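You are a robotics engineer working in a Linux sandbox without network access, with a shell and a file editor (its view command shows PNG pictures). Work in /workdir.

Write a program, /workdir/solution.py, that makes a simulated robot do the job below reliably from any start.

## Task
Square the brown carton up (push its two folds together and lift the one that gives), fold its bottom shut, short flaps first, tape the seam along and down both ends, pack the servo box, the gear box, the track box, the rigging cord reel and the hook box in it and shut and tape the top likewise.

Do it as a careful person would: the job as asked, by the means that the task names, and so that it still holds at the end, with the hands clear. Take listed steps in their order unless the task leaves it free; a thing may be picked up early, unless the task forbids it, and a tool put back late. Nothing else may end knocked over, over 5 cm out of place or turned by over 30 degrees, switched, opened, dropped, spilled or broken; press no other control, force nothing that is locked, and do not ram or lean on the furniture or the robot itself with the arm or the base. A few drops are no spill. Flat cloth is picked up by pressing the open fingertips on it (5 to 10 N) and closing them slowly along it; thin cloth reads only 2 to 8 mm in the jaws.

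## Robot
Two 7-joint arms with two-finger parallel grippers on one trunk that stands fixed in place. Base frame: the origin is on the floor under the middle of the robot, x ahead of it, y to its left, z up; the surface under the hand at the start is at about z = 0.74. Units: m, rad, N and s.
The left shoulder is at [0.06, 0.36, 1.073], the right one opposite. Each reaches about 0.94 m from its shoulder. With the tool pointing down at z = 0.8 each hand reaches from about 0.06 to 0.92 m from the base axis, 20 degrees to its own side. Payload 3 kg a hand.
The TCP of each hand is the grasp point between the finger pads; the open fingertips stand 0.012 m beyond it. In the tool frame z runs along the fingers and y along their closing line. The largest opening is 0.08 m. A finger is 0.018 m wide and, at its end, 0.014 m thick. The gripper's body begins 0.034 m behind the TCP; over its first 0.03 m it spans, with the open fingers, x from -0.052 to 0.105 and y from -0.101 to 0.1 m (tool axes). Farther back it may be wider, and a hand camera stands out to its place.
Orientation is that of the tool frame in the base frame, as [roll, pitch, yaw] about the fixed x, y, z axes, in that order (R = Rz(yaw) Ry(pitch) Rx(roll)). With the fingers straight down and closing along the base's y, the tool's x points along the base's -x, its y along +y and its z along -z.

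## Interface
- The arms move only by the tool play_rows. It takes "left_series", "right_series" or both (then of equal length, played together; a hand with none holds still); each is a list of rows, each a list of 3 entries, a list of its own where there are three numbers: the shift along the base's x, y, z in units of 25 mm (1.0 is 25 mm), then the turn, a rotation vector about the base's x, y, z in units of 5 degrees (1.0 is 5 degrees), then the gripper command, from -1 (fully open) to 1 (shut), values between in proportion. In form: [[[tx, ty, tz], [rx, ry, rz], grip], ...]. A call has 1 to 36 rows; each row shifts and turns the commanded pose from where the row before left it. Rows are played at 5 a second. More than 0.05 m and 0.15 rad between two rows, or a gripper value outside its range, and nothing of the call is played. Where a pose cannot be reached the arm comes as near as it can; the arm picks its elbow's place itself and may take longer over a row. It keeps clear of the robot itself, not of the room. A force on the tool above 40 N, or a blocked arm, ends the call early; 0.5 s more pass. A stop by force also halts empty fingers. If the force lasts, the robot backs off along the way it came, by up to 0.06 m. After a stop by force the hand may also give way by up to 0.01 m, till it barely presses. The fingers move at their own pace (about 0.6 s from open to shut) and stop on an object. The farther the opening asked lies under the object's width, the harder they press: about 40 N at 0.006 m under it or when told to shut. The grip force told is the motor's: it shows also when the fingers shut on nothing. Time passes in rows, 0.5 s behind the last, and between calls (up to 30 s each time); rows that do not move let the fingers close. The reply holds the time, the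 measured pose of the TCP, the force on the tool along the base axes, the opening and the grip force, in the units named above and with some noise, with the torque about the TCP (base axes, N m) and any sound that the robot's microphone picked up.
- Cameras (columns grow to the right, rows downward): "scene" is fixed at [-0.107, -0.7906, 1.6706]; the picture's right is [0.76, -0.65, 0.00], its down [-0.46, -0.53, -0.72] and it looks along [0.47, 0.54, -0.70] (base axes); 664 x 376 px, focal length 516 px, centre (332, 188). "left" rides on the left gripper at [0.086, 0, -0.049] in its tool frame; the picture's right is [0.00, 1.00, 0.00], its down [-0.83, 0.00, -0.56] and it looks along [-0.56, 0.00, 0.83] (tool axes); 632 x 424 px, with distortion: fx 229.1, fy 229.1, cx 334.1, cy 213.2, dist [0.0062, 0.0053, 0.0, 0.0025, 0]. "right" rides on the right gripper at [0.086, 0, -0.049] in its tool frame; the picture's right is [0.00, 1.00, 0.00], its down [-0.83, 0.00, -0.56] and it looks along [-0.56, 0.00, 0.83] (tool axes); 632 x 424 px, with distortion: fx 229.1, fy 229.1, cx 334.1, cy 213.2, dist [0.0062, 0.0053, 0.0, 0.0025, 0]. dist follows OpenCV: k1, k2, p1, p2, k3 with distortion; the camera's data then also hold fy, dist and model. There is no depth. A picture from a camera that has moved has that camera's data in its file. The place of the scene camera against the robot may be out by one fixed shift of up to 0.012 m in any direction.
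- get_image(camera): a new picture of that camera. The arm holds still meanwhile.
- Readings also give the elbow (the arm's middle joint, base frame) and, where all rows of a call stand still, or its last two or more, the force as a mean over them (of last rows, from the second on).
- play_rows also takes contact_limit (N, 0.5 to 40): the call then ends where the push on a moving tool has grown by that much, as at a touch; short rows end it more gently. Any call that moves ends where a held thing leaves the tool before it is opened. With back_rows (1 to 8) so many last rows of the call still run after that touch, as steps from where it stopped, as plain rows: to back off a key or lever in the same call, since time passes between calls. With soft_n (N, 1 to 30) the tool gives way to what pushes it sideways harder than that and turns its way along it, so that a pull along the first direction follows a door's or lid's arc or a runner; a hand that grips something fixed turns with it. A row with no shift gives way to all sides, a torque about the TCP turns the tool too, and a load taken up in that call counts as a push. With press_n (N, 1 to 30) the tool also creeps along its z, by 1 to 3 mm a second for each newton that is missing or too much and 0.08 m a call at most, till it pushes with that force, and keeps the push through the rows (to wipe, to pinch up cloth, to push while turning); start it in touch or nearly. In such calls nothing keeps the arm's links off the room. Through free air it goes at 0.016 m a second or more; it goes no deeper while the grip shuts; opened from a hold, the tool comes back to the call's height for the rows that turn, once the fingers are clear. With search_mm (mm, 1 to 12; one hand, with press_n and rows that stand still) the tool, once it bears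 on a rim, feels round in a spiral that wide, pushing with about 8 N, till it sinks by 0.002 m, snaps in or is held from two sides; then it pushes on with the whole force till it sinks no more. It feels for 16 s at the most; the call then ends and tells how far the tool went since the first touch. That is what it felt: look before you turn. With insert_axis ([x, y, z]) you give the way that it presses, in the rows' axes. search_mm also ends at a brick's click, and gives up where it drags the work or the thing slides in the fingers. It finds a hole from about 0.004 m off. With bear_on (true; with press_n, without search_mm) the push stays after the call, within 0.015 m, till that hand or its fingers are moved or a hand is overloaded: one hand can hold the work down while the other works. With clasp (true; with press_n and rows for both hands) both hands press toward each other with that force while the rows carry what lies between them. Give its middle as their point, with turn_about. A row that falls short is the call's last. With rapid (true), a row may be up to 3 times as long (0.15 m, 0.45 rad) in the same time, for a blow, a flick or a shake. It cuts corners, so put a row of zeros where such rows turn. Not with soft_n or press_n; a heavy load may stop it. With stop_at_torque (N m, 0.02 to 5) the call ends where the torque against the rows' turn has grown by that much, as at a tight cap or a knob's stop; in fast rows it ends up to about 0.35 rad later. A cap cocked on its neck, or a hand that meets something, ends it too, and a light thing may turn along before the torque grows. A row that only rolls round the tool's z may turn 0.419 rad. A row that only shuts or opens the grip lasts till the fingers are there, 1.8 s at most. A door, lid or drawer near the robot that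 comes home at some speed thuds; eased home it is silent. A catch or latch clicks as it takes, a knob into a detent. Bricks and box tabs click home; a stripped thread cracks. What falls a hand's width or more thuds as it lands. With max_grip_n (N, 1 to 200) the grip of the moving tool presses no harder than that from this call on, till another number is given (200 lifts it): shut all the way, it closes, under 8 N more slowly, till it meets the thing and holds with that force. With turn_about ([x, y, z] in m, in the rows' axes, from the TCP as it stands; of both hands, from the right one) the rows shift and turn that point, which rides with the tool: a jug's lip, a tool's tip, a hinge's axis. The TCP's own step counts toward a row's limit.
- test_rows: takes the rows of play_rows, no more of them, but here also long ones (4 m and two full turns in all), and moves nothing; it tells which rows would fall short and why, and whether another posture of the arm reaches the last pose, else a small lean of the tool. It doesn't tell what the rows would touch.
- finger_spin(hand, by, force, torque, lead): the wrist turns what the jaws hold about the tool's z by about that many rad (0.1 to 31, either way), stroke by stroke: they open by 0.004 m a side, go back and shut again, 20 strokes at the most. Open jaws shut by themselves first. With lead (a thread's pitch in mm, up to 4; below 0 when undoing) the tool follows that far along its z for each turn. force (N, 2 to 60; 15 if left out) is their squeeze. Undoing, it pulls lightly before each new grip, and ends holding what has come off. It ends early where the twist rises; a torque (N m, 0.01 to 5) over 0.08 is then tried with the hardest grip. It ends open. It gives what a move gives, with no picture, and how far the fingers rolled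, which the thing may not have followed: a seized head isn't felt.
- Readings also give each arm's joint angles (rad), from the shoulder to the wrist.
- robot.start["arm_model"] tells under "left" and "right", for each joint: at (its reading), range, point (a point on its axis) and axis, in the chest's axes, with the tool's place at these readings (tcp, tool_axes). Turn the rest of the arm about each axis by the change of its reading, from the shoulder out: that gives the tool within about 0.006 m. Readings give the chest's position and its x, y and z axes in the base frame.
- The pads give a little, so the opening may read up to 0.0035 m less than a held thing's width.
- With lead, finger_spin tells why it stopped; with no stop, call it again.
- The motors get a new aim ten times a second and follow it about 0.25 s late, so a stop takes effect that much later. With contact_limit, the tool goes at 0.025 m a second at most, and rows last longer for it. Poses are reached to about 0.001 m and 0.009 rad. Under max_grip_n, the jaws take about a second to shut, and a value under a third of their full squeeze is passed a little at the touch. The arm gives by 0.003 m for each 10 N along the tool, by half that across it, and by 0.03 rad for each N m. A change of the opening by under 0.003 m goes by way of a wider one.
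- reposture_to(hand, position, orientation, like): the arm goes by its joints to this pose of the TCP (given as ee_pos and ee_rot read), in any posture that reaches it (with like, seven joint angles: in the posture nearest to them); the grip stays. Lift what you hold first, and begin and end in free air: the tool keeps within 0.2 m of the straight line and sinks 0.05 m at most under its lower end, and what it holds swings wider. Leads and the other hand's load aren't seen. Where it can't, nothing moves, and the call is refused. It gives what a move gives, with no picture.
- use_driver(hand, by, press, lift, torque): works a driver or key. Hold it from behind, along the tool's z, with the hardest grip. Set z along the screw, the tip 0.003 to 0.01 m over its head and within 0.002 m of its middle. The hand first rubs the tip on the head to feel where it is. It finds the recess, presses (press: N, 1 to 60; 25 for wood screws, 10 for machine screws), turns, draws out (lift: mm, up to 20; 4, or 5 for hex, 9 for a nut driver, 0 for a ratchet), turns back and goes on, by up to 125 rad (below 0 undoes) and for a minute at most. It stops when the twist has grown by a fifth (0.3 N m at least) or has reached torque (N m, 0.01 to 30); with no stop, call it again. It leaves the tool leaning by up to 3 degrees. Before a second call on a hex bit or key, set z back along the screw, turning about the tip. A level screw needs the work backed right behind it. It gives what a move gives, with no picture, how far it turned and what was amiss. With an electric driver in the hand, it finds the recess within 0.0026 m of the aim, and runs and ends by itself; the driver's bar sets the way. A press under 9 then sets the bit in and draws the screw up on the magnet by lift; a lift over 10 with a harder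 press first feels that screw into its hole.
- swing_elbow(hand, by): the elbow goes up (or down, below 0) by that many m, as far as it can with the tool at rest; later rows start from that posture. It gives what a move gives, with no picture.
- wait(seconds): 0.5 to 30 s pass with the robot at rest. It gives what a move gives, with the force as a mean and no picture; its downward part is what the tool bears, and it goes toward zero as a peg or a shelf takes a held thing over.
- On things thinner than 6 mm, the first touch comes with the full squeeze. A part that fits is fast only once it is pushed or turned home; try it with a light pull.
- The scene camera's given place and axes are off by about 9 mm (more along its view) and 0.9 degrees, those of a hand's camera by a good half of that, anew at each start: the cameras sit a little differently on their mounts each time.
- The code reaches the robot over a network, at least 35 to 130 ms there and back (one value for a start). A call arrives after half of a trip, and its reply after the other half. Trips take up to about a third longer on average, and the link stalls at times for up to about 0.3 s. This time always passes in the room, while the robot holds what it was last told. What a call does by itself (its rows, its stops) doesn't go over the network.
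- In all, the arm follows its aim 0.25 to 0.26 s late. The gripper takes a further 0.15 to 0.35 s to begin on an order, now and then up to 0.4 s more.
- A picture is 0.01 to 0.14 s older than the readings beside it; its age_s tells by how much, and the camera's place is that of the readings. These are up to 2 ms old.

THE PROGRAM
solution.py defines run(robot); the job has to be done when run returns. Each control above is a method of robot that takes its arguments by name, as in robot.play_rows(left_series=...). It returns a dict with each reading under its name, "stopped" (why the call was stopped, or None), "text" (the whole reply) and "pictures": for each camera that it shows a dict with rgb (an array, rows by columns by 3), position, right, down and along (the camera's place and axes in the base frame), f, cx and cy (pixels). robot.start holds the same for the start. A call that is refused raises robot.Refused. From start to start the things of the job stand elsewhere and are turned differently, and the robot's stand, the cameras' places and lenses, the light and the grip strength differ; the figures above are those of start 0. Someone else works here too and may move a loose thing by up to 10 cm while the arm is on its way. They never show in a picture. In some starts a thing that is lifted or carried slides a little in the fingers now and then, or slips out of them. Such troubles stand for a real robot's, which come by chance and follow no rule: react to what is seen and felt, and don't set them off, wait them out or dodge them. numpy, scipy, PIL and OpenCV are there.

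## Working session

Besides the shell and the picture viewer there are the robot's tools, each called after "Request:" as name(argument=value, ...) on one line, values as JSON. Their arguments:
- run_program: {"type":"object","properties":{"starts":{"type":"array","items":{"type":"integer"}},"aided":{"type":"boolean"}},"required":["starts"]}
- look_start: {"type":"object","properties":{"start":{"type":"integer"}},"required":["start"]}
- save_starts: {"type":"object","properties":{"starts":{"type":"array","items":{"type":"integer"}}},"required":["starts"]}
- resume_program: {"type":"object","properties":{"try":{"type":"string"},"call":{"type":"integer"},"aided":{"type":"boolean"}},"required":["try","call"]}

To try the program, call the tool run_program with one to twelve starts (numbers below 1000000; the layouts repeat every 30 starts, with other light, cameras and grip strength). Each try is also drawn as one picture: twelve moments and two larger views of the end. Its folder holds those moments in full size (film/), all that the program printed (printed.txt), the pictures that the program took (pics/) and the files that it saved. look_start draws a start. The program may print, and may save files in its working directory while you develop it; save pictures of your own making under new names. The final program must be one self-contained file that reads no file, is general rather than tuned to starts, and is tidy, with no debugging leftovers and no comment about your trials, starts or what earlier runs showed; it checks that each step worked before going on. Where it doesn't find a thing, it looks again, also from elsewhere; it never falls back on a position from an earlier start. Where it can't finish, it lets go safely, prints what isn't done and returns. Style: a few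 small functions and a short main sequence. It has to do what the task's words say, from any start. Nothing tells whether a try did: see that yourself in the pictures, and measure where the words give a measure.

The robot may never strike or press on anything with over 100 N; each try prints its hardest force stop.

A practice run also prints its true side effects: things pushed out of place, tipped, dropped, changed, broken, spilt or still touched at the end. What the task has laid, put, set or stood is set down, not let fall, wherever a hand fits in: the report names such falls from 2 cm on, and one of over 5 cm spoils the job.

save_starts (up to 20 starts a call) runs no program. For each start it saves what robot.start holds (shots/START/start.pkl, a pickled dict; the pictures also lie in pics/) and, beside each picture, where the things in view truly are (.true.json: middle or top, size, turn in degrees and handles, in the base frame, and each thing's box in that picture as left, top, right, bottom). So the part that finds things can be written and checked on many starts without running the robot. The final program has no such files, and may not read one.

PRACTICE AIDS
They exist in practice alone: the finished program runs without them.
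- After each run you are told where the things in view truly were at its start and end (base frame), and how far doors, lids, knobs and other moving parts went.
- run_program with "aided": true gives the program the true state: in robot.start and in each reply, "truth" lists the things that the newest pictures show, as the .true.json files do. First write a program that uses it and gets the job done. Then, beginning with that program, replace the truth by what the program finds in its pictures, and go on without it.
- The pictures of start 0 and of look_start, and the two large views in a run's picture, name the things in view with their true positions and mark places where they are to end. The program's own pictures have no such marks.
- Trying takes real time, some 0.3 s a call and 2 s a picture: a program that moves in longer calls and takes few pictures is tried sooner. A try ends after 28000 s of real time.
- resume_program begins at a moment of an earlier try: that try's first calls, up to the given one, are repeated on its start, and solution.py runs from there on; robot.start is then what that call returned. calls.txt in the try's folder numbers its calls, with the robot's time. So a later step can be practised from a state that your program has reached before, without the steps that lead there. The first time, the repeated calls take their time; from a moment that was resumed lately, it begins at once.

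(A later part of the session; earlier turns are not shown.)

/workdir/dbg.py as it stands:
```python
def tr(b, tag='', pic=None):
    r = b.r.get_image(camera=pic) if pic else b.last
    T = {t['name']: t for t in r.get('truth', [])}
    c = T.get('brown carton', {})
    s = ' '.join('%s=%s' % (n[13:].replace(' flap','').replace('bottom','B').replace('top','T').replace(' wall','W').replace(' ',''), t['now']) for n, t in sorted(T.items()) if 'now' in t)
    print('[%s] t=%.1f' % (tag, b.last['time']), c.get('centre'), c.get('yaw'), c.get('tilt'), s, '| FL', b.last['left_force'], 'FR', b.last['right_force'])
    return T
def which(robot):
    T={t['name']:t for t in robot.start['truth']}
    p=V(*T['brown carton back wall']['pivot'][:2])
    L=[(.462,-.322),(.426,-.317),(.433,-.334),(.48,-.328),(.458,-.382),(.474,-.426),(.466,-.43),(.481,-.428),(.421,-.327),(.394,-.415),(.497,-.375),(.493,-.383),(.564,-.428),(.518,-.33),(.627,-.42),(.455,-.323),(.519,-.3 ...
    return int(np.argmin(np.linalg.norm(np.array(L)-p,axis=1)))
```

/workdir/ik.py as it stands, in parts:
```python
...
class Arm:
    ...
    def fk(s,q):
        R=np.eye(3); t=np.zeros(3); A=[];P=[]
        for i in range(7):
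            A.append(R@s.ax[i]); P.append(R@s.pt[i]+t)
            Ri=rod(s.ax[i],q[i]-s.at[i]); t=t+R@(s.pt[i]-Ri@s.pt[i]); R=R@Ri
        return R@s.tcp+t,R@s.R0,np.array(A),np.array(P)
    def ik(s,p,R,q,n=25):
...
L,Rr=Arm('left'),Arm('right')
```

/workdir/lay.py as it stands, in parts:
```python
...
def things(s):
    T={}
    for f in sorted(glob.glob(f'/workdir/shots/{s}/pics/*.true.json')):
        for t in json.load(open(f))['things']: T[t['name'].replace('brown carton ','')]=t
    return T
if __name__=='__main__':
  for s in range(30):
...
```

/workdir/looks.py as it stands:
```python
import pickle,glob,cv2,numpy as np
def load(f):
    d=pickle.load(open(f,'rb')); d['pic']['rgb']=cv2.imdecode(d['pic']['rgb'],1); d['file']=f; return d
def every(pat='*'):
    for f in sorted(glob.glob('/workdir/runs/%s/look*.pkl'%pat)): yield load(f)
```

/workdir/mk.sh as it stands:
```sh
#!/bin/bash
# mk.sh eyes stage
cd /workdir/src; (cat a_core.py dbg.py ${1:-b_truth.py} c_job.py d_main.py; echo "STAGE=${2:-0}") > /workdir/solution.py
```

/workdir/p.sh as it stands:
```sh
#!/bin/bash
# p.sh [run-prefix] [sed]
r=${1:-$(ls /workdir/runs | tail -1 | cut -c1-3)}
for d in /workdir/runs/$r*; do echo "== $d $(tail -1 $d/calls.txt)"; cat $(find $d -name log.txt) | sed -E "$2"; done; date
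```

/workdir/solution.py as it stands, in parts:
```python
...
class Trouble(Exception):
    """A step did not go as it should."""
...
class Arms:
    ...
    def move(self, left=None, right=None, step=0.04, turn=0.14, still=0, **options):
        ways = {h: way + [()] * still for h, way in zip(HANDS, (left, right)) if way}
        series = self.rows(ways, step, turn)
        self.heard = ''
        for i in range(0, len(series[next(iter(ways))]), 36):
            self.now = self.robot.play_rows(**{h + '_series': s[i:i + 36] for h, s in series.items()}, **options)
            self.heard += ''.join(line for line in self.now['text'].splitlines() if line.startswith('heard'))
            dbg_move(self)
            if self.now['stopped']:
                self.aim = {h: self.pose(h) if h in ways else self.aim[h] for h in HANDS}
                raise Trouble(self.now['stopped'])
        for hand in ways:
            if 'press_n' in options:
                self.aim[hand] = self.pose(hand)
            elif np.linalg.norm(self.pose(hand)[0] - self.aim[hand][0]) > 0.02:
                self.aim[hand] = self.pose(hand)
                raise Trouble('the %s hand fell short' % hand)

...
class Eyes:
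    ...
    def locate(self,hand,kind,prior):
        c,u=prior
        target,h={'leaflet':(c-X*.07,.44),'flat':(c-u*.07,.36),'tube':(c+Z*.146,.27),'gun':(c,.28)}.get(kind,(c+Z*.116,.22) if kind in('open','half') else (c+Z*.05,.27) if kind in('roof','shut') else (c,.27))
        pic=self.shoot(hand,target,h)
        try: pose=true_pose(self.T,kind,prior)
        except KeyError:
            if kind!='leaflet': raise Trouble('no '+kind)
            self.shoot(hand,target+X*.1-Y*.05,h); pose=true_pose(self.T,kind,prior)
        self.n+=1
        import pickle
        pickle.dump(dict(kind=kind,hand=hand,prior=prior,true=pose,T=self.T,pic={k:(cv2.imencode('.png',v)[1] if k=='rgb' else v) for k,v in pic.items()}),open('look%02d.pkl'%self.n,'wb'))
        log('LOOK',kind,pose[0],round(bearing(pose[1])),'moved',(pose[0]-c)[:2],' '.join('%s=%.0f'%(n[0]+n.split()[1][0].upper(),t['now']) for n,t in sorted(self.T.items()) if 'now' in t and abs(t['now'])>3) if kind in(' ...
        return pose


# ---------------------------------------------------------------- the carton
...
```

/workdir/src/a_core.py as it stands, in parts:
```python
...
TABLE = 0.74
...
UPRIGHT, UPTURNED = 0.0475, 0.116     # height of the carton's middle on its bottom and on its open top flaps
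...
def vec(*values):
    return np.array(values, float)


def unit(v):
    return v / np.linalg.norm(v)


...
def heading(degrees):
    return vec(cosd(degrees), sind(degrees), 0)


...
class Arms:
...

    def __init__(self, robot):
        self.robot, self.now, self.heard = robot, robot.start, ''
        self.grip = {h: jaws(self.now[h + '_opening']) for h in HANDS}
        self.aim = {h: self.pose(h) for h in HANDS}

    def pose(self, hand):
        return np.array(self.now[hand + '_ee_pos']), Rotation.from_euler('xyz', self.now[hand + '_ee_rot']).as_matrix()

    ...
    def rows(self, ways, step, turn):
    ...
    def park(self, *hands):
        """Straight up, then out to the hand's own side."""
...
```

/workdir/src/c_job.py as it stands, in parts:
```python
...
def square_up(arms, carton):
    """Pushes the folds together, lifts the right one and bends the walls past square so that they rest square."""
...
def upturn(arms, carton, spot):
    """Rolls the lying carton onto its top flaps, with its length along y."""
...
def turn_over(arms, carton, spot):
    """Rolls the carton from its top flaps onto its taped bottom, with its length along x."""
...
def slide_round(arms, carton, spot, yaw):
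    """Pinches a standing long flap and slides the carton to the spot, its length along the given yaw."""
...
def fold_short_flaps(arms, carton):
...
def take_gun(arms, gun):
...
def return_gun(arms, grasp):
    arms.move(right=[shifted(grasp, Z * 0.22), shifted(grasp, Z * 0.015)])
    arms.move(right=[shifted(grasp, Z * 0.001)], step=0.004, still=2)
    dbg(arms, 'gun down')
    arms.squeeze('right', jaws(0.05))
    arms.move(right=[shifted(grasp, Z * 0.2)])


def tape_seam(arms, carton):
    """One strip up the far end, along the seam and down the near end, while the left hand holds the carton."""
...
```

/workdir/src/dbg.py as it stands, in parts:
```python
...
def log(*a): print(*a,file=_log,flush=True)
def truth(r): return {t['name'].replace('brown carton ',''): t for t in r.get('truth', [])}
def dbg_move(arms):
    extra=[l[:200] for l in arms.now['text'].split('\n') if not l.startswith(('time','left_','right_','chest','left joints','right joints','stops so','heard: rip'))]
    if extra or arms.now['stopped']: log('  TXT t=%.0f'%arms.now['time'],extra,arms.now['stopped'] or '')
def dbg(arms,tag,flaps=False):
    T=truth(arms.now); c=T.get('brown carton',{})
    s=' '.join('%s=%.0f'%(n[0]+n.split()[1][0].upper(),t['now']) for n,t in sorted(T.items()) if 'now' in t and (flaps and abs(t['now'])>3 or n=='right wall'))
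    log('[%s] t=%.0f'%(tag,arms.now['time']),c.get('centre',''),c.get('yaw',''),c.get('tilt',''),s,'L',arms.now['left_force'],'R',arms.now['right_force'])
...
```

View /workdir/v/m.png

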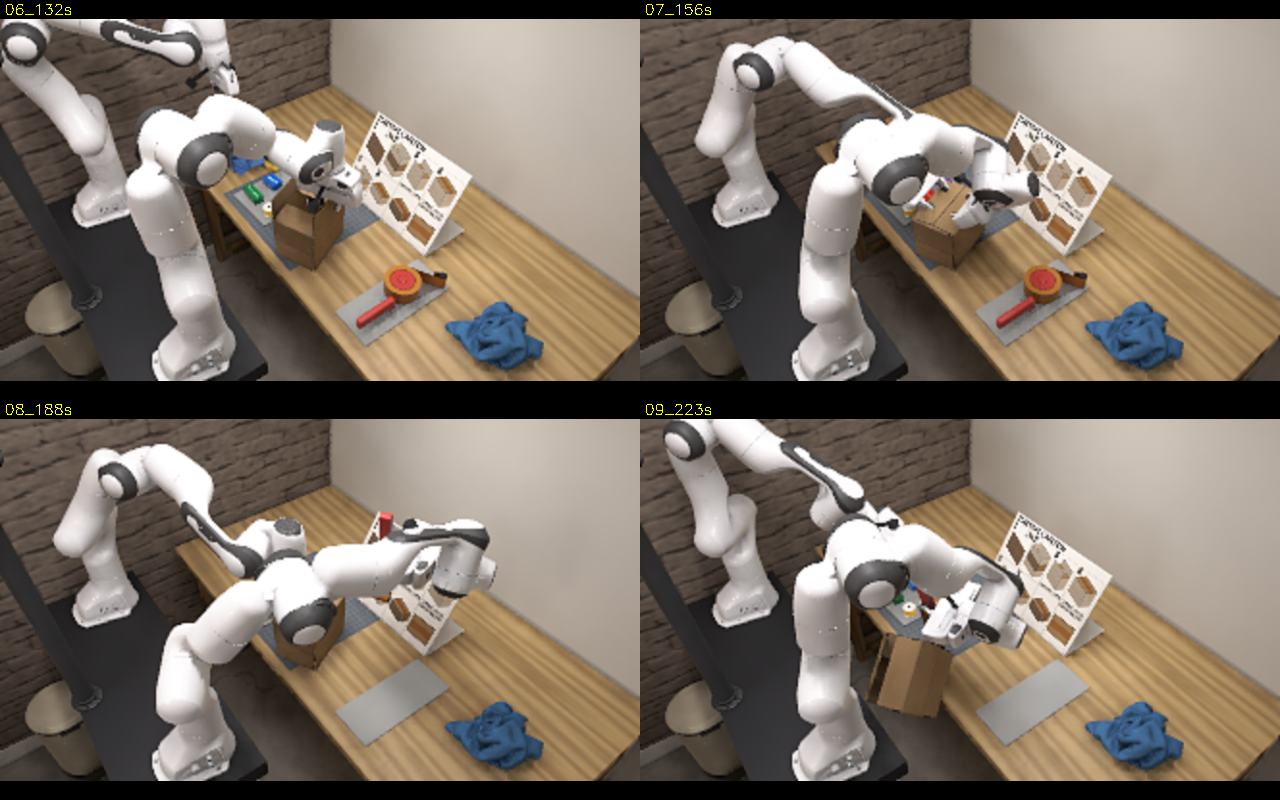

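```bash
cd /workdir; python3 - <<'E'
import re
s=open('src/dbg.py').read()
s=s.replace("def dbg_move(arms):\n","import pickle\n_trace=open('trace.pkl','wb')\ndef dbg_move(arms):\n    pickle.dump({k:v for k,v in arms.now.items() if k not in('pictures','truth')},_trace); _trace.flush()\n    if arms.now['left_elbow'][1]>.43: log('  ELBOW t=%.0f'%arms.now['time'],arms.now['left_elbow'])\n")
open('src/dbg.py','w').write(s)
E
./mk.sh; sed -i 's/len(series\[next(iter(ways))\]), 36)/len(series[next(iter(ways))]), 3)/; s/s\[i:i + 36\]/s[i:i + 3]/' solution.py; grep -n 'i + 3\|, 3):' solution.py | head -3
cat >> solution.py <<'E'
def fold_long_flaps(arms,carton): raise Trouble('enough')
E
```

```text
112:        for i in range(0, len(series[next(iter(ways))]), 3):
113:            self.now = self.robot.play_rows(**{h + '_series': s[i:i + 3] for h, s in series.items()}, **options)
```

Request:
run_program(starts=[12,14], aided=true)

```text
start 12: the program ran to its end; ended at 128 s after 106 calls; force stops 0; side effects: none; picture: runs/045_start12/film.png
truly, at the start (base frame, m): brown carton middle [0.604, -0.191, 0.742], turned -99.0 degrees; servo box middle [0.605, 0.095, 0.759], turned -86.0 degrees; brown carton inside top [0.565, -0.185, 0.813], turned -99.0 degrees; gear box middle [0.605, -0.005, 0.758], turned -95.0 degrees; track box middle [0.515, 0.087, 0.76], turned -93.0 degrees; rigging cord reel middle [0.515, -0.015, 0.76], turned 90.0 degrees; hook box middle [0.692, 0.03, 0.761], turned -84.0 degrees; brown carton back bottom flap middle [0.5, -0.316, 0.751], turned to 0.0 degrees (shut 90.0, open 0.0); brown carton back wall middle [0.581, -0.329, 0.751], turned to 178.0 degrees (shut 90.0, open 0.0); brown carton front bottom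 flap middle [0.523, -0.178, 0.742], turned to 0.0 degrees (shut 90.0, open 0.0); brown carton left bottom flap middle [0.532, -0.149, 0.748], turned to 0.0 degrees (shut 90.0, open 0.0); blue bench towel middle [0.595, 0.29, 0.756]; brown carton back top flap middle [0.661, -0.343, 0.751], turned to 0.0 degrees (shut 90.0, open 0.0); brown carton left wall middle [0.609, -0.161, 0.748], turned to 2.0 degrees (shut 90.0, open 0.0); yellow duster middle [0.735, 0.259, 0.756]; goods board middle [0.6, 0.045, 0.743], turned -90.0 degrees
truly, at the end (base frame, m): brown carton middle [0.466, -0.243, 0.856], turned -89.0 degrees; servo box middle [0.605, 0.095, 0.759], turned -86.0 degrees; brown carton inside top [0.538, -0.242, 0.896], turned -89.0 degrees; gear box middle [0.605, -0.005, 0.758], turned -95.0 degrees; track box middle [0.515, 0.087, 0.76], turned -93.0 degrees; rigging cord reel middle [0.515, -0.015, 0.76], turned 90.0 degrees; hook box middle [0.692, 0.03, 0.761], turned -84.0 degrees; brown carton right bottom flap middle [0.539, -0.345, 0.934], turned to -0.0 degrees (shut 90.0, open 0.0); brown carton front bottom flap middle [0.466, -0.243, 0.938], turned to 0.1 degrees (shut 90.0, open 0.0); brown carton right wall middle [0.54, -0.345, 0.856], turned to 89.4 degrees (shut 90.0, open 0.0); brown carton back bottom flap middle [0.61, -0.242, 0.938], turned to 0.0 degrees (shut 90.0, open 0.0); brown carton right top flap middle [0.539, -0.345, 0.779], turned to -0.0 degrees (shut 90.0, open 0.0); brown carton back wall middle [0.61, -0.242, 0.856], turned to 90.6 degrees (shut 90.0, open 0.0); brown carton left bottom flap middle [0.537, -0.141, 0.934], turned to 0.0 degrees (shut 90.0, open 0.0); red tape gun middle [0.602, -0.557, 0.775], turned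 6.0 degrees; blue bench towel middle [0.595, 0.29, 0.756]
truly, parts that move: brown carton back bottom flap turns from 90 (shut) to 0 (open) degrees: 0 at the start, 0 to 0 on the way, 0 at the end; brown carton back wall turns from 90 (shut) to 0 (open) degrees: 178 at the start, 45 to 178 on the way, 90.6 at the end; brown carton front bottom flap turns from 90 (shut) to 0 (open) degrees: 0 at the start, 0 to 0.1 on the way, 0.1 at the end; brown carton left bottom flap turns from 90 (shut) to 0 (open) degrees: 0 at the start, 0 to 0 on the way, 0 at the end; brown carton back top flap turns from 90 (shut) to 0 (open) degrees: 0 at the start, 0 to 0 on the way, -0 at the end; brown carton left wall turns from 90 (shut) to 0 (open) degrees: 2 at the start, 2 to 135 on the way, 89.4 at the end; brown carton front top flap turns from 90 (shut) to 0 (open) degrees: 0 at the start, 0 to 0.1 on the way, 0.1 at the end; brown carton left top flap turns from 90 (shut) to 0 (open) degrees: 0 at the start, 0 to 0 on the way, 0 at the end

start 14: the program ran to its end; ended at 223 s after 165 calls; force stops 0; side effects: none; picture: runs/045_start14/film.png
truly, at the start (base frame, m): brown carton middle [0.56, -0.19, 0.742], turned -74.0 degrees; servo box middle [0.549, 0.09, 0.759], turned -83.0 degrees; brown carton inside top [0.522, -0.201, 0.813], turned -74.0 degrees; gear box middle [0.554, -0.01, 0.758], turned -92.0 degrees; track box middle [0.46, 0.078, 0.76], turned -90.0 degrees; rigging cord reel middle [0.464, -0.024, 0.76], turned 93.0 degrees; hook box middle [0.639, 0.029, 0.761], turned -81.0 degrees; brown carton back bottom flap middle [0.521, -0.347, 0.751], turned to 0.0 degrees (shut 90.0, open 0.0); brown carton back wall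 middle [0.599, -0.324, 0.751], turned to 178.0 degrees (shut 90.0, open 0.0); brown carton front bottom flap middle [0.482, -0.212, 0.742], turned to 0.0 degrees (shut 90.0, open 0.0); brown carton left bottom flap middle [0.477, -0.182, 0.748], turned to 0.0 degrees (shut 90.0, open 0.0); brown carton left wall middle [0.552, -0.161, 0.748], turned to 2.0 degrees (shut 90.0, open 0.0); brown carton back top flap middle [0.677, -0.302, 0.751], turned to 0.0 degrees (shut 90.0, open 0.0); brown carton front top flap middle [0.638, -0.167, 0.742], turned to 0.0 degrees (shut 90.0, open 0.0); brown carton left top flap middle [0.626, -0.139, 0.748], turned to 0.0 degrees (shut 90.0, open 0.0); red tape gun middle [0.569, -0.548, 0.775], turned 0.0 degrees
truly, at the end (base frame, m): brown carton middle [0.474, -0.15, 0.856], turned -155.0 degrees; servo box middle [0.549, 0.09, 0.759], turned -83.0 degrees; brown carton inside top [0.505, -0.215, 0.896], turned -155.0 degrees; gear box middle [0.554, -0.01, 0.758], turned -92.0 degrees; track box middle [0.46, 0.078, 0.76], turned -90.0 degrees; rigging cord reel middle [0.464, -0.024, 0.76], turned 93.0 degrees; hook box middle [0.639, 0.029, 0.761], turned -81.0 degrees; brown carton back bottom flap middle [0.533, -0.281, 0.938], turned to -0.1 degrees (shut 90.0, open 0.0); brown carton front bottom flap middle [0.474, -0.15, 0.938], turned to 0.1 degrees (shut 90.0, open 0.0); brown carton left bottom flap middle [0.564, -0.187, 0.904], turned to 80.9 degrees (shut 90.0, open 0.0); brown carton right bottom flap middle [0.444, -0.244, 0.904], turned to 81.0 degrees (shut 90.0, open 0.0); brown carton back wall middle [0.533, -0.281, 0.856], turned to 90.8 degrees (shut 90.0, open 0.0); brown carton left wall middle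 [0.596, -0.173, 0.856], turned to 89.2 degrees (shut 90.0, open 0.0); brown carton right wall middle [0.411, -0.259, 0.856], turned to 89.2 degrees (shut 90.0, open 0.0); brown carton back top flap middle [0.533, -0.281, 0.775], turned to 0.1 degrees (shut 90.0, open 0.0); brown carton left top flap middle [0.596, -0.173, 0.779], turned to 0.0 degrees (shut 90.0, open 0.0)
truly, parts that move: brown carton back bottom flap turns from 90 (shut) to 0 (open) degrees: 0 at the start, -0.4 to 0 on the way, -0.1 at the end; brown carton back wall turns from 90 (shut) to 0 (open) degrees: 178 at the start, 45 to 178 on the way, 90.8 at the end; brown carton front bottom flap turns from 90 (shut) to 0 (open) degrees: 0 at the start, 0 to 0.1 on the way, 0.1 at the end; brown carton left bottom flap turns from 90 (shut) to 0 (open) degrees: 0 at the start, 0 to 134.3 on the way, 80.9 at the end; brown carton left wall turns from 90 (shut) to 0 (open) degrees: 2 at the start, 2 to 135 on the way, 89.2 at the end; brown carton back top flap turns from 90 (shut) to 0 (open) degrees: 0 at the start, -0.5 to 1.8 on the way, 0.1 at the end; brown carton front top flap turns from 90 (shut) to 0 (open) degrees: 0 at the start, 0 to 0.9 on the way, 0.9 at the end; brown carton left top flap turns from 90 (shut) to 0 (open) degrees: 0 at the start, 0 to 0 on the way, 0 at the end
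```

```bash
cd /workdir; cat > tr.py <<'E'
import pickle,numpy as np
from scipy.spatial.transform import Rotation as Rot
np.set_printoptions(precision=2,suppress=True,linewidth=200)
def trace(run):
    f=open('/workdir/runs/%s/trace.pkl'%run,'rb'); o=[]
    while True:
        try: o.append(pickle.load(f))
        except EOFError: return o
E
python3 - <<'E'
from tr import *
T=trace('045_start12'); print(T[0].keys())
for r in T[-42:]:
    print('%5.1f'%r['time'],np.array(r['left_ee_pos']),np.array(r['left_joint angles']),np.array(r['left_elbow']))
from ik import *
print(L.lo,L.hi,L.at)
E
./p.sh 045 | cut -c1-250 | tail -32
```

```text
dict_keys(['stopped', 'text', 'time', 'left_ee_pos', 'left_ee_rot', 'left_force', 'left_wrist_torque', 'left_opening', 'left_finger_force', 'left_joint angles', 'left_elbow', 'right_ee_pos', 'right_ee_rot', 'right_force', 'right_wrist_torque', 'right_opening', 'right_finger_force', 'right_joint angles', 'right_elbow', "left joints allow a turn about the tool's z of", "right joints allow a turn about the tool's z of", 'chest position', 'chest axes'])
 73.8 [ 0.63 -0.01  0.97] [ 0.3   0.52  0.33  1.62 -0.18  1.03 -1.05] [0.27 0.27 1.31]
 75.0 [ 0.63 -0.01  0.97] [ 0.3   0.52  0.33  1.62 -0.18  1.03 -1.05] [0.27 0.27 1.31]
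 76.2 [ 0.63 -0.01  0.97] [ 0.3   0.52  0.33  1.62 -0.18  1.03 -1.05] [0.27 0.27 1.31]
 77.0 [ 0.63 -0.01  0.97] [ 0.3   0.52  0.33  1.62 -0.18  1.03 -1.05] [0.27 0.27 1.31]
 78.2 [ 0.63 -0.01  1.05] [ 0.29  0.45  0.35  1.52 -0.16  1.2  -1.06] [0.25 0.27 1.32]
 79.5 [0.61 0.02 1.09] [ 0.27  0.28  0.32  1.67 -0.09  1.2  -0.86] [0.21 0.29 1.35]
 80.7 [0.57 0.07 1.09] [ 0.24  0.09  0.28  1.9  -0.02  1.15 -0.53] [0.16 0.31 1.38]
 81.9 [0.53 0.12 1.1 ] [ 0.21 -0.1   0.25  2.09  0.03  1.14 -0.21] [0.1  0.33 1.39]
 83.0 [0.49 0.17 1.11] [ 0.17 -0.28  0.23  2.25  0.07  1.16  0.1 ] [0.04 0.34 1.4 ]
 84.0 [0.46 0.2  1.12] [ 0.13 -0.41  0.22  2.35  0.1   1.18  0.29] [0.01 0.35 1.39]
 86.4 [0.46 0.2  1.12] [ 0.13 -0.41  0.22  2.35  0.1   1.19  0.29] [0.01 0.35 1.39]
 87.7 [0.46 0.2  1.12] [ 0.13 -0.41  0.22  2.35  0.1   1.18  0.29] [0.01 0.35 1.39]
 89.5 [0.46 0.2  1.12] [ 0.13 -0.41  0.22  2.35  0.1   1.19  0.29] [0.01 0.35 1.39]
 91.3 [0.49 0.11 1.08] [ 0.13 -0.15  0.39  2.21  0.06  1.07  0.76] [0.08 0.32 1.4 ]
 92.7 [0.53 0.   1.04] [ 0.21  0.18  0.46  1.96 -0.1   1.03  1.26] [0.18 0.3  1.37]
 93.8 [ 0.57 -0.09  0.99] [ 0.39  0.5   0.41  1.62 -0.22  1.07  1.68] [0.25 0.25 1.31]
 95.0 [ 0.59 -0.16  0.96] [ 0.47  0.69  0.38  1.43 -0.19  0.97  1.88] [0.28 0.22 1.27]
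 96.4 [ 0.59 -0.16  0.95] [0.26 0.65 0.56 1.72 0.04 0.49 1.68] [0.29 0.26 1.28]
 97.7 [ 0.59 -0.16  0.93] [-0.08  0.87  0.95  1.87  0.23  0.09  1.32] [0.34 0.32 1.24]
 98.9 [ 0.59 -0.16  0.9 ] [-0.25  1.28  1.18  1.89  0.14 -0.1   1.07] [0.38 0.37 1.13]
 99.9 [ 0.59 -0.16  0.84] [-0.24  1.42  1.15  1.83  0.09 -0.12  0.99] [0.39 0.36 1.09]
101.1 [ 0.59 -0.17  0.84] [-0.2   1.42  1.14  1.81  0.1  -0.13  1.  ] [0.39 0.35 1.09]
102.3 [ 0.59 -0.18  0.83] [-0.17  1.42  1.14  1.78  0.1  -0.13  1.  ] [0.38 0.34 1.08]
103.4 [ 0.59 -0.18  0.83] [-0.17  1.42  1.14  1.77  0.11 -0.13  1.  ] [0.39 0.34 1.09]
104.8 [ 0.58 -0.17  0.87] [-0.18  1.26  1.12  1.81  0.26 -0.01  1.18] [0.38 0.34 1.14]
106.0 [ 0.58 -0.16  0.9 ] [-0.2   1.12  1.09  1.81  0.35  0.22  1.47] [0.37 0.35 1.18]
107.2 [ 0.58 -0.15  0.91] [-0.21  1.06  1.06  1.77  0.45  0.45  1.69] [0.36 0.35 1.19]
108.4 [ 0.57 -0.14  0.91] [-0.19  1.04  0.99  1.71  0.58  0.66  1.86] [0.37 0.35 1.19]
109.6 [ 0.56 -0.13  0.89] [-0.15  1.06  0.89  1.65  0.73  0.86  2.  ] [0.37 0.34 1.18]
110.4 [ 0.56 -0.12  0.88] [-0.13  1.05  0.83  1.64  0.81  0.93  2.03] [0.37 0.34 1.18]
111.5 [ 0.56 -0.12  0.87] [-0.12  1.07  0.83  1.63  0.8   0.92  2.02] [0.37 0.34 1.18]
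112.7 [ 0.56 -0.12  0.87] [-0.12  1.07  0.82  1.62  0.8   0.92  2.02] [0.37 0.33 1.17]
113.5 [ 0.56 -0.12  0.87] [-0.12  1.07  0.82  1.62  0.8   0.92  2.02] [0.37 0.33 1.17]
114.7 [ 0.56 -0.1   0.87] [-0.17  1.04  0.82  1.68  0.81  0.94  2.  ] [0.37 0.35 1.18]
116.6 [ 0.56 -0.1   0.97] [-0.16  0.79  0.81  1.74  0.95  1.04  2.07] [0.33 0.34 1.25]
118.8 [ 0.56 -0.1   1.08] [ 0.89  0.51 -0.53  1.7   1.54  1.6   2.07] [0.23 0.22 1.31]
120.0 [ 0.54 -0.05  1.09] [ 0.85  0.49 -0.56  1.63  1.28  1.77  1.81] [0.23 0.23 1.32]
121.3 [0.53 0.   1.09] [ 0.85  0.44 -0.58  1.6   0.99  1.85  1.51] [0.23 0.24 1.33]
122.7 [0.51 0.05 1.1 ] [ 0.94  0.32 -0.64  1.67  0.69  1.81  1.19] [0.2  0.26 1.35]
124.0 [0.49 0.1  1.11] [ 1.01  0.1  -0.63  1.85  0.38  1.63  0.93] [0.15 0.3  1.38]
125.4 [0.48 0.15 1.11] [ 1.03 -0.17 -0.58  2.09  0.06  1.41  0.75] [0.11 0.37 1.39]
127.5 [0.46 0.18 1.12] [ 0.96 -0.36 -0.5   2.27 -0.14  1.26  0.61] [0.07 0.42 1.4 ]
[-2.862 -1.728 -2.862  0.105 -2.862 -0.576 -3.648] [2.862 1.728 2.862 3.037 2.862 3.124 2.077] [ 0.114 -0.25   0.104  2.47   0.032  0.921  0.196]
[folded] t=158 [0.425, -0.247, 0.856] -91.0 90 bW=89 lB=134 lW=91 rB=134 rW=91 L [1.1, -9.0, 5.0] R [-0.3, 9.6, 7.8]
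  TXT t=195 ['the left forearm leant on something, up to 28 N'] 
  TXT t=197 ['the left forearm leant on something, up to 27 N'] 
  TXT t=198 ['the left forearm leant on something, up to 19 N'] 
  TXT t=199 ['the left forearm leant on something, up to 20 N'] 
LOOK half [ 0.497 -0.247  0.856] 89 moved [ 0.    -0.001] bW=90 lB=81 lW=90 rB=81 rW=90
  TXT t=200 ['the left forearm leant on something, up to 17 N'] 
  TXT t=202 ['the left forearm leant on something, up to 18 N'] 
  TXT t=203 ['the left forearm leant on something, up to 17 N'] 
  TXT t=204 ['the left forearm leant on something, up to 17 N'] 
  TXT t=205 ['the left forearm leant on something, up to 19 N'] 
  TXT t=207 ['the left forearm leant on something, up to 19 N'] 
  TXT t=208 ['the left forearm leant on something, up to 16 N'] 
[pinch 0.0027] t=208 [0.426, -0.245, 0.856] -91.0 90 rW=90 L [0.9, 0.2, -0.1] R [0.4, -0.1, 0.0]
  TXT t=209 ['the left forearm leant on something, up to 18 N'] 
  TXT t=210 ['the left forearm leant on something, up to 18 N'] 
  TXT t=211 ['the left forearm leant on something, up to 18 N'] 
  TXT t=212 ['the left forearm leant on something, up to 17 N'] 
  TXT t=214 ['the left forearm leant on something, up to 17 N'] 
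  TXT t=215 ['the left forearm leant on something, up to 17 N'] 
  TXT t=216 ['the left forearm leant on something, up to 18 N'] 
  TXT t=217 ['the left forearm leant on something, up to 16 N'] 
[slid] t=217 [0.474, -0.15, 0.857] -155.0 90 rW=89 L [-0.3, 0.1, 0.8] R [0.4, 0.4, 1.2]
  TXT t=219 ['the left forearm leant on something, up to 15 N'] 
  TXT t=220 ['the left forearm leant on something, up to 13 N'] 
  TXT t=221 ['the left forearm leant on something, up to 18 N'] 
  TXT t=222 ['the left forearm leant on something, up to 22 N'] 
  TXT t=223 ['the left forearm leant on something, up to 21 N'] 
LOOK half [ 0.505 -0.215  0.856] 25 moved [0.0065 0.    ] bW=91 lB=81 lW=89 rB=81 rW=89
TROUBLE enough
[end] t=223 [0.474, -0.15, 0.856] -155.0 90 bW=91 lB=81 lW=89 rB=81 rW=89 L [-0.6, -0.2, 0.0] R [-0.5, 0.8, 0.3]
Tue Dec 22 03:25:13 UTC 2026
```

```bash
cd /workdir; cat > fitik.py <<'E'
from tr import *
from ik import *
def follow(A,q,p,R,k,W,rest):
    p0,R0,_,_=A.fk(q); rv=Rot.from_matrix(R@R0.T).as_rotvec()
    for f in np.arange(1,7)/6:
        pt,Rt=p0+(p-p0)*f,Rot.from_rotvec(rv*f).as_matrix()@R0
        for it in range(3):
            p1,R1,Ax,P=A.fk(q); e=np.r_[pt-p1,.3*Rot.from_matrix(Rt@R1.T).as_rotvec()]
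            J=np.vstack([np.cross(Ax,p1-P).T,.3*Ax.T])
            Ji=(W[:,None]*J.T)@np.linalg.inv((J*W)@J.T+1e-5*np.eye(6))
            q=q+Ji@e+(np.eye(7)-Ji@J)@(k*(rest-q))*(it==0)
    return q
for run in ['045_start12','045_start14']:
  T=trace(run)
  for h,A in(('left',L),('right',Rr)):
    for k in (0,.003,.01,.03):
        E=[]
        for a,b in zip(T,T[1:]):
            q0,q1=(np.array(r[h+'_joint angles']) for r in(a,b))
            if np.abs(q1-q0).max()<.05: continue
            p,R,_,_=A.fk(q1); q=follow(A,q0,p,R,k,np.ones(7),A.at); E.append(np.abs(q-q1).max())
        print(run,h,k,np.percentile(E,[50,75,90,100]).round(3))
T=trace('045_start14')
for a,b in zip(T,T[1:]):
    q0,q1=(np.array(r['left_joint angles']) for r in(a,b))
    if np.abs(q1-q0).max()<.05: continue
    p,R,_,_=L.fk(q1); q=follow(L,q0,p,R,0,np.ones(7),L.at)
    if np.abs(q-q1).max()>.04: print('%.0f'%b['time'],q1,q1-q,b['left_elbow'])
print(T[5]['text'])
E
python3 fitik.py
```

```text
045_start12 left 0 [0.002 0.013 0.052 1.401]
045_start12 left 0.003 [0.001 0.004 0.045 1.392]
045_start12 left 0.01 [0.003 0.025 0.051 1.373]
045_start12 left 0.03 [0.013 0.076 0.141 1.32 ]
045_start12 right 0 [0.001 0.002 0.004 0.041]
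045_start12 right 0.003 [0.001 0.002 0.003 0.042]
045_start12 right 0.01 [0.003 0.01  0.013 0.045]
045_start12 right 0.03 [0.012 0.034 0.042 0.053]
045_start14 left 0 [0.009 0.014 0.028 0.814]
045_start14 left 0.003 [0.002 0.009 0.041 0.807]
045_start14 left 0.01 [0.024 0.042 0.069 0.793]
045_start14 left 0.03 [0.093 0.127 0.164 0.754]
045_start14 right 0 [0.004 0.007 0.01  0.089]
045_start14 right 0.003 [0.001 0.004 0.005 0.095]
045_start14 right 0.01 [0.015 0.019 0.022 0.11 ]
045_start14 right 0.03 [0.052 0.064 0.072 0.149]
85 [ 0.305 -0.309  0.138  2.295  0.051  1.148  0.159] [ 0.046  0.002 -0.042  0.    -0.014 -0.001  0.012] [0.0388, 0.3563, 1.3994]
98 [ 1.241  0.656 -0.517  1.534  0.421  0.934  2.039] [ 0.652  0.046 -0.814 -0.012  0.599  0.042 -0.33 ] [0.1789, 0.138, 1.2796]
101 [ 1.246  0.607 -0.375  1.761  2.007  0.209  0.639] [ 0.659 -0.042 -0.763  0.17  -0.318  0.303  0.673] [0.1652, 0.1373, 1.2899]
127 [ 0.845 -0.171 -0.405  2.107  0.08   1.412  0.737] [ 0.085 -0.005 -0.079  0.    -0.013 -0.001  0.011] [0.0973, 0.3633, 1.397]
142 [ 1.     0.204 -0.339  2.18   1.676  0.798  0.93 ] [ 0.054  0.003 -0.057  0.     0.006  0.01   0.001] [0.1576, 0.2567, 1.3674]
193 [ 0.901 -0.152 -0.428  2.185  0.473  1.145  0.885] [ 0.08  -0.005 -0.076  0.001 -0.013 -0.005  0.009] [0.1033, 0.3608, 1.3983]
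time: 9.3
left_ee_pos: [0.4607, 0.199, 1.1194]
left_ee_rot: [3.142, 0.0, -3.142]
left_force: [0.6, -0.3, 0.2]
left_mean force: [0.27, -0.1, -0.04]
left_wrist_torque: [0.01, 0.01, -0.01]
left_opening: 0.0801
left_finger_force: 0.0
left_joint angles: [0.332, -0.386, 0.045, 2.349, 0.019, 1.18, 0.367]
left_elbow: [0.0158, 0.3714, 1.3983]
right_ee_pos: [0.6179, -0.2004, 1.1046]
right_ee_rot: [-3.141, -0.349, 3.14]
right_force: [0.2, -0.4, -0.4]
right_mean force: [0.41, 0.25, 0.3]
right_wrist_torque: [0.0, 0.02, 0.01]
right_opening: 0.0801
right_finger_force: 0.2
right_joint angles: [0.124, 0.307, 0.147, 1.534, 0.049, 1.641, 0.269]
right_elbow: [0.2312, -0.3263, 1.3477]
right joints allow a turn about the tool's z of: [1.745, -4.014]
chest position: [-0.0001, -0.0001, 1.0727]
chest axes: [[1.0, 0.0, 0.0], [0.0, 1.0, 0.0], [0.0, 0.0, 1.0]]
```

```bash
cd /workdir; cat > dry.py <<'E'
"""Kinematic dry run of the job on known layouts: joint margins, reach, elbow and clearances."""
import sys,inspect,pickle,glob,numpy as np
from multiprocessing import Pool
import ik,lay,looks
from scipy.spatial.transform import Rotation as Rot
def layouts():
    out={}
    for s in range(30):
        T=lay.things(s)
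        for f in sorted(glob.glob('/workdir/runs/*_start*/look0[12].pkl')):
            if int(f.split('_start')[1].split('/')[0].split('_')[0])%30==s:
                d=pickle.load(open(f,'rb'))
                if d['kind'] in('leaflet','flat'):
                    for k,v in d['T'].items(): T.setdefault(k,v)
        if 'red tape gun' in T and 'leaflet' in T: out[s]=T
    return out
def handpts(op):
    P=[]
    for s in(-1,1):
        for x in(-.009,.009):
            P+=[(x,s*op/2,.012),(x,s*(op/2+.014),.012),(x,s*(op/2+.022),-.02)]
    nf=len(P)
    for z in(-.036,-.07,-.105):
        for y in np.linspace(-.1,.1,9):
            w=.05 if abs(y)<.03 else .03 if abs(y)<.09 else .022
            P+=[(-w,y,z),(min(w,.032),y,z)]
    for x,z in((.068,-.036),(.105,-.045),(.105,-.075)):
        P+=[(x,-.022,z),(x,.022,z)]
    for z in(-.14,-.18):
        P+=[(.046*np.cos(a),.046*np.sin(a),z) for a in np.arange(8)*np.pi/4]
    return np.array(P),nf
def boxd(P,c,yaw,half):
    a=np.radians(yaw); d=P-c; q=np.abs(np.c_[d[:,0]*np.cos(a)+d[:,1]*np.sin(a),-d[:,0]*np.sin(a)+d[:,1]*np.cos(a),d[:,2]])-half
    return np.linalg.norm(np.maximum(q,0),axis=1)+np.minimum(q.max(1),0)
def cyld(P,c,r,top):
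    q=np.c_[np.linalg.norm(P[:,:2]-c[:2],axis=1)-r,P[:,2]-top]
    return np.linalg.norm(np.maximum(q,0),axis=1)+np.minimum(q.max(1),0)
GO=['servo box','gear box','track box','rigging cord reel','hook box']
class Fake:
    def __init__(s,T):
        s.T=T; s.A={'left':ik.L,'right':ik.Rr}; s.q={h:a.at.copy() for h,a in s.A.items()}; s.op={h:.08 for h in s.A}
        s.pose={h:a.fk(a.at)[:2] for h,a in s.A.items()}; s.worst={}; s.goods=True; s.phase=''; s.t=0; s.start=s.reply(); s.rows=[]
    def reply(s):
        r=dict(text='',stopped=None,time=s.t)
        for h in s.A:
            r.update({h+'_ee_pos':s.pose[h][0],h+'_ee_rot':Rot.from_matrix(s.pose[h][1]).as_euler('xyz'),h+'_opening':s.op[h],h+'_force':np.zeros(3),h+'_wrist_torque':np.zeros(3),h+'_finger_force':0,h+'_joint angles':s.q[h]})
        return r
    def label(s):
        st=[f.function for f in inspect.stack(0)]
        st=[f for f in st if f not in('label','note','check','play_rows','reposture_to','move','one','pairs','squeeze','job','run','shut','go','<module>','mapstar','worker','_bootstrap','_launch','__init__','_Popen','start','_repopulate_pool_static','_repopulate_pool','Pool','<listcomp>','<lambda>','attempt','play')]
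        return s.phase+' '+st[-1]+(' park' if 'park' in st[:-1] else '')
    def note(s,lab,k,v):
        w=s.worst.setdefault(lab,{}); w[k]=min(w.get(k,9),v)
    def follow(s,h,k=.003):
        A=s.A[h]; q=s.q[h]; p,R=s.pose[h]
        for it in range(4):
            p1,R1,Ax,P=A.fk(q); e=np.r_[p-p1,.3*Rot.from_matrix(R@R1.T).as_rotvec()]
            if it and np.linalg.norm(e)<3e-4: break
            J=np.vstack([np.cross(Ax,p1-P).T,.3*Ax.T]); Ji=J.T@np.linalg.inv(J@J.T+2e-4*np.eye(6))
            dq=Ji@e+(np.eye(7)-Ji@J)@(2*k*(A.at-q))*(it==0); q=q+dq/max(1,np.abs(dq).max()/.3); q[3]=max(q[3],.55)
        s.q[h]=q; return np.linalg.norm(e),P
    def check(s,lab,h,e,J):
        T=s.T; A=s.A[h]; q=s.q[h]; p,R=s.pose[h]; H=h[0].upper()
        s.note(lab,H+'lim',np.minimum(q-A.lo,A.hi-q)[[0,1,2,4,5,6]].min()); s.note(lab,H+'q4',q[3]-100*max(e-.003,0))
        pts,nf=handpts(s.op[h]); P=p+pts@R.T; W=J[4:7]
        if h=='left': s.note(lab,'wall',.54+(T['leaflet']['centre'][1]+.275)-J[3][1]-.12)
        s.note(lab,H+'table',min(P[nf:,2].min(),W[:,2].min()-.06)-.746)
        if h=='left' and s.goods and 'pack' not in lab:
            s.note(lab,'goods',min(boxd(P,np.array(T[n]['centre']),T[n]['yaw'],np.array(T[n]['size'])/2).min() for n in GO if n in T))
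        if h=='right' and not any(k in lab for k in('gun','tape')):
            g=T['red tape gun']; a=np.radians(g['yaw']); u=np.array([np.cos(a),np.sin(a),0]); u*=np.sign(u[0]); v=np.cross(ik.Z,u); c=np.array(g['centre'])
            d=lambda P:min(cyld(P,c+.041*u+.009*v,.058,.804).min(),cyld(P,c+.14*u-.045*v,.013,.804).min(),boxd(P,c-.085*u-.016*v,g['yaw'],np.array([.07,.012,.016])).min())
            s.note(lab,'gun',min(d(P),d(W)-.06))
        lf=np.array(T['leaflet']['centre']); foot=np.array([lf[0]-.0965,lf[1],.74]); up=ik.unit([.153,0,.265]); n=np.cross(ik.Y,up)
        d=lambda P:boxd(np.c_[(P-foot)@up,(P-foot)[:,1],(P-foot)@n],np.array([.153,0,0]),0,np.array([.153,.21,.002])).min()
        s.note(lab,H+'leaf',min(d(P),d(W)-.06))
        s.rows.append((lab,h,p,q.copy(),J[3]))
        return np.vstack([P,W])
    def play_rows(s,left_series=None,right_series=None,**o):
        lab=s.label(); ser={h:x for h,x in(('left',left_series),('right',right_series)) if x}
        for i in range(len(next(iter(ser.values())))):
            PP={}
            for h,x in ser.items():
                t,r,g=x[i]; p,R=s.pose[h]
                s.pose[h]=p+np.array(t)*.025,Rot.from_rotvec(np.radians(np.array(r)*5)).as_matrix()@R; s.op[h]=(1-g)*.04
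                PP[h]=s.check(lab,h,*s.follow(h))
            for h in s.A:
                if h not in PP: PP[h]=s.pose[h][0]+handpts(s.op[h])[0]@s.pose[h][1].T
            s.note(lab,'hands',np.linalg.norm(PP['left'][:,None]-PP['right'][None],axis=2).min()); s.t+=.2
        s.t+=.5
        return s.reply()
    def reposture_to(s,hand,position,orientation,like):
        s.pose[hand]=np.array(position),Rot.from_euler('xyz',orientation).as_matrix(); s.q[hand]=np.array(like,float)
        for _ in range(8): s.follow(hand,0)
        return s.reply()
    def wait(s,seconds): s.t+=seconds; return s.reply()
def go(item):
    n,T=item; G={}
    src=''.join(open('/workdir/src/'+f).read() for f in('a_core.py','c_job.py'))+open('/workdir/dryjob.py').read()
    G.update(dbg=lambda *a:0,log=lambda *a:0,dbg_move=lambda a:0); exec(src,G)
    F=Fake(T); G['job'](G['Arms'](F),F,T); return n,F.worst,F.rows
LIM=dict(lim=.15,q4=.9,wall=.03,table=.02,goods=.015,gun=.02,leaf=.03,hands=.04)
if __name__=='__main__':
    Ls=layouts(); pick=[int(a) for a in sys.argv[1:]] or sorted(Ls); print(pick)
    res=Pool(8).map(go,[(n,Ls[n]) for n in pick]); pickle.dump(res,open('v/dry.pkl','wb'))
    for lab in res[0][1]:
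        o=''
        for k in res[0][1][lab]:
            v,n=min((w[lab][k],n) for n,w,_ in res if k in w.get(lab,{}))
            if v<LIM[k.lstrip('LR')]: o+=' %s %.3f(#%d)'%(k,v,n)
        if o: print('%-28s'%lab,o)
E
cat > dryjob.py <<'E'
def job(arms,F,T):
    arms.park()
    foot=vec(*T['leaflet']['centre'])-X*.0965; foot[2]=TABLE
    spot = vec(np.clip(0.485, foot[0] - 0.255, foot[0] - 0.17), foot[1] + 0.06, TABLE)
    k=T['back wall']; C=vec(*k['pivot'][:2],TABLE); u=unit(vec(*k['centre'][:2],TABLE)-C); c=C+u*.24
    g=T['red tape gun']; gun=vec(*g['centre']),heading(g['yaw'])
    square_up(arms,(c,u))
    upturn(arms,(c-u*.11,u),spot-Y*.03)
    def shut(z):
        fold_short_flaps(arms,(spot-Y*.03+Z*z,Y))
        slide_round(arms,(spot-Y*.03+Z*z,Y),spot,25); arms.park()
        carton=spot+Z*z,heading(25)
        fold_long_flaps(arms,carton)
        grasp=take_gun(arms,gun); tape_seam(arms,carton); return_gun(arms,grasp); arms.park()
        return carton
    F.phase='B'
    turn_over(arms,shut(UPTURNED),spot-Y*.02)
    F.goods=False; F.phase='T'
    slide_round(arms,(spot-Y*.02+Z*UPRIGHT,X),spot-Y*.03,90); arms.park()
    shut(UPRIGHT)
E
nproc; time python3 dry.py
```

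```text
2
[4, 11, 14, 26, 28]
 square_up                    gun 0.011(#26)
 upturn                       Llim -0.584(#14) wall -0.032(#14) gun -0.015(#26)
 upturn park                  Llim -0.701(#14) wall -0.179(#14)
B fold_short_flaps            Llim -0.356(#14) wall -0.171(#14)
B fold_short_flaps park       Llim -0.089(#14) wall -0.153(#14)
B park                        Llim 0.002(#4) wall -0.153(#14)
B fold_long_flaps             Llim -0.532(#14) wall -0.146(#14) hands 0.020(#26)
B fold_long_flaps park        Llim -0.353(#14) wall -0.132(#14)
B tape_seam                   Llim 0.068(#4) wall -0.109(#14) hands 0.004(#14)
B turn_over                   Llim -0.180(#14) wall -0.026(#14) gun 0.005(#28)
B turn_over park              wall -0.033(#4)
T park                        wall -0.057(#4)
T fold_short_flaps            wall -0.036(#4)
T fold_short_flaps park       wall -0.052(#4)
T fold_long_flaps             Llim -0.051(#4) wall -0.052(#4) hands 0.020(#28)
T fold_long_flaps park        Llim -0.013(#11) wall -0.058(#4)
T tape_seam                   wall -0.036(#4) Rleaf 0.026(#28) hands 0.004(#14)
real	0m21.787s
user	0m40.784s
sys	0m0.682s
```

```bash
cd /workdir; python3 - <<'E'
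s=open('dry.py').read()
s=s.replace("look0[12].pkl","look*.pkl").replace("""                if d['kind'] in('leaflet','flat'):
                    for k,v in d['T'].items(): T.setdefault(k,v)""","""                for k,v in d['T'].items():
                    if k=='leaflet' or k=='red tape gun' and v['centre'][2]<.78 or d['kind'] in('leaflet','flat'): T.setdefault(k,v)""")
s=s.replace("""        if 'red tape gun' in T and 'leaflet' in T: out[s]=T""","""        if 'leaflet' not in T: c=T['blue bench towel']['centre'] if 'blue bench towel' in T else None; T['leaflet']=c and dict(centre=[c[0]+.305,c[1]-.565,.873])
        if 'red tape gun' in T and T['leaflet']: out[s]=T""").replace('Pool(8)','Pool(2)')
open('dry.py','w').write(s)
E
python3 - <<'E'
import dry,numpy as np
for s,T in dry.layouts().items(): print(s,T['leaflet']['centre'][:2],T['red tape gun']['centre'][:2],T['red tape gun']['yaw'],[T[n]['centre'][:2] for n in('gear box','rigging cord reel','hook box') if n in T])
E
```

```text
0 [0.75, -0.175] [0.467, -0.464] -1.0 [[0.421, 0.091], [0.331, 0.082], [0.508, 0.124]]
3 [0.75, -0.175] [0.485, -0.473] -1.0 [[0.427, 0.094], [0.337, 0.085], [0.514, 0.128]]
4 [0.788, -0.23] [0.508, -0.496] -1.0 [[0.475, 0.037], [0.386, 0.022], [0.56, 0.076]]
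6 [0.8, -0.27499999999999997] [0.498, -0.539] 7.0 [[0.493, -0.014], [0.403, -0.021], [0.581, 0.018]]
8 [0.75, -0.175] [0.458, -0.473] 14.0 [[0.455, 0.095], [0.365, 0.085], [0.542, 0.13]]
11 [0.754, -0.221] [0.461, -0.491] 1.0 [[0.455, 0.045], [0.365, 0.035], [0.542, 0.08]]
14 [0.85, -0.275] [0.569, -0.548] 0.0 [[0.554, -0.01], [0.464, -0.024], [0.639, 0.029]]
17 [0.8500000000000001, -0.17499999999999993] [0.552, -0.459] -12.0 [[0.546, 0.084], [0.456, 0.073], [0.633, 0.121]]
22 [0.888, -0.225] [0.602, -0.528] 1.0 [[0.605, 0.045], [0.515, 0.035], [0.692, 0.08]]
26 [0.8, -0.125] [0.508, -0.381] -9.0 [[0.483, 0.148], [0.393, 0.137], [0.57, 0.183]]
28 [0.751, -0.137] [0.455, -0.402] 15.0 [[0.455, 0.145], [0.365, 0.135], [0.542, 0.18]]
```

```bash
cd /workdir; python3 - <<'E'
import cv2,numpy as np
from looks import *
D=[d for d in every('044_start28')]
print([(i,d['kind']) for i,d in enumerate(D)])
ims=[]
for i in (8,20,21,len(D)-1):
    im=D[i]['pic']['rgb'][::-1,::-1,::-1][100:424,120:520]; ims.append(cv2.resize(im,None,fx=1.6,fy=1.6,interpolation=cv2.INTER_CUBIC))
cv2.imwrite('v/a.png',np.vstack([np.hstack(ims[:2]),np.hstack(ims[2:])]))
a=[cv2.resize(cv2.imread(f)[150:330,220:440],None,fx=2.9,fy=2.9,interpolation=cv2.INTER_CUBIC) for f in sorted(glob.glob('runs/044_start28/film/*'))[-4:]]
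cv2.imwrite('v/b.png',np.vstack([np.hstack(a[:2]),np.hstack(a[2:])]))
E
./p.sh 040 | grep -n 'snap\|==\|astride' | cut -c1-150
```

```text
[(0, 'leaflet'), (1, 'flat'), (2, 'tube'), (3, 'open'), (4, 'half'), (5, 'half'), (6, 'gun'), (7, 'roof'), (8, 'shut'), (9, 'open'), (10, 'gear box'), (11, 'open'), (12, 'servo box'), (13, 'open'), (14, 'track box'), (15, 'open'), (16, 'hook box'), (17, 'open'), (18, 'rigging cord reel'), (19, 'open'), (20, 'open'), (21, 'open'), (22, 'half'), (23, 'half'), (24, 'gun'), (25, 'roof'), (26, 'shut')]
1:== /workdir/runs/040_start20 3 4.6 s get_image
4:== /workdir/runs/040_start26 9 18.9 s play_rows
11:== /workdir/runs/040_start3 270 637.5 s play_rows
35:[astride] t=184 [0.461, -0.05, 0.856] -155.0 90 bB=89 bW=90 fB=90 lB=90 rB=90 rW=90 L [-0.4, 0.5, 12.0] R [0.2, -1.0, -4.1]
42:  TXT t=247 ['heard: snap'] 
43:[roll [ 0.1164 -0.0002 -0.054 ] heard: snap] t=247 [0.461, -0.05, 0.856] -155.0 90 rW=90 L [0.2, -0.3, 12.5] R [-0.8, -1.3, -4.7]
86:[astride] t=548 [0.454, -0.049, 0.787] 25.0 90 bB=90 bT=90 bW=90 fB=90 fT=90 lB=90 lT=90 lW=90 L [-0.2, 0.0, 12.7] R [0.6, 1.1, -4.1]
92:[roll [ 0.1134 -0.0008 -0.0564] heard: rip, rip, snap, rip] t=604 [0.454, -0.049, 0.787] 25.0 90 rW=90 L [-1.9, 1.2, 16.5] R [-4.2, -1.3, -3.1]
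93:  TXT t=611 ['heard: snap'] 
94:[roll [ 0.1161 -0.0003 -0.0546] heard: snap] t=611 [0.454, -0.049, 0.787] 25.0 90 rW=90 L [-1.5, 0.5, 16.2] R [-1.2, -1.2, -4.5]
97:== /workdir/runs/040_start8 270 659.9 s play_rows
121:[astride] t=192 [0.46, -0.051, 0.856] -155.0 90 bB=89 bW=91 fB=90 lB=90 rB=90 rW=89 L [0.6, 1.0, 11.5] R [0.0, -0.1, -3.8]
128:  TXT t=255 ['heard: snap'] 
129:[roll [ 0.1125  0.0011 -0.0526] heard: snap] t=255 [0.46, -0.051, 0.856] -155.0 90 rW=89 L [2.0, 1.5, 11.4] R [-1.0, -0.1, -4.5]
174:[astride] t=569 [0.455, -0.049, 0.787] 25.0 90 bB=90 bT=88 bW=90 fB=90 fT=88 lB=90 lT=90 lW=90 L [-0.9, -0.1, 10.6] R [0.0, 0.1, -4.6]
180:[roll [ 0.1112  0.0004 -0.0553] heard: rip, snap, rip] t=626 [0.455, -0.049, 0.787] 25.0 90 rW=90 L [-0.6, 3.1, 10.6] R [-3.7, -1.7, -4.5]
181:  TXT t=633 ['heard: snap'] 
182:[roll [ 0.1126 -0.     -0.0541] heard: snap] t=633 [0.455, -0.049, 0.787] 25.0 90 rW=90 L [-0.7, 1.6, 9.4] R [-0.6, 0.0, -4.0]
```

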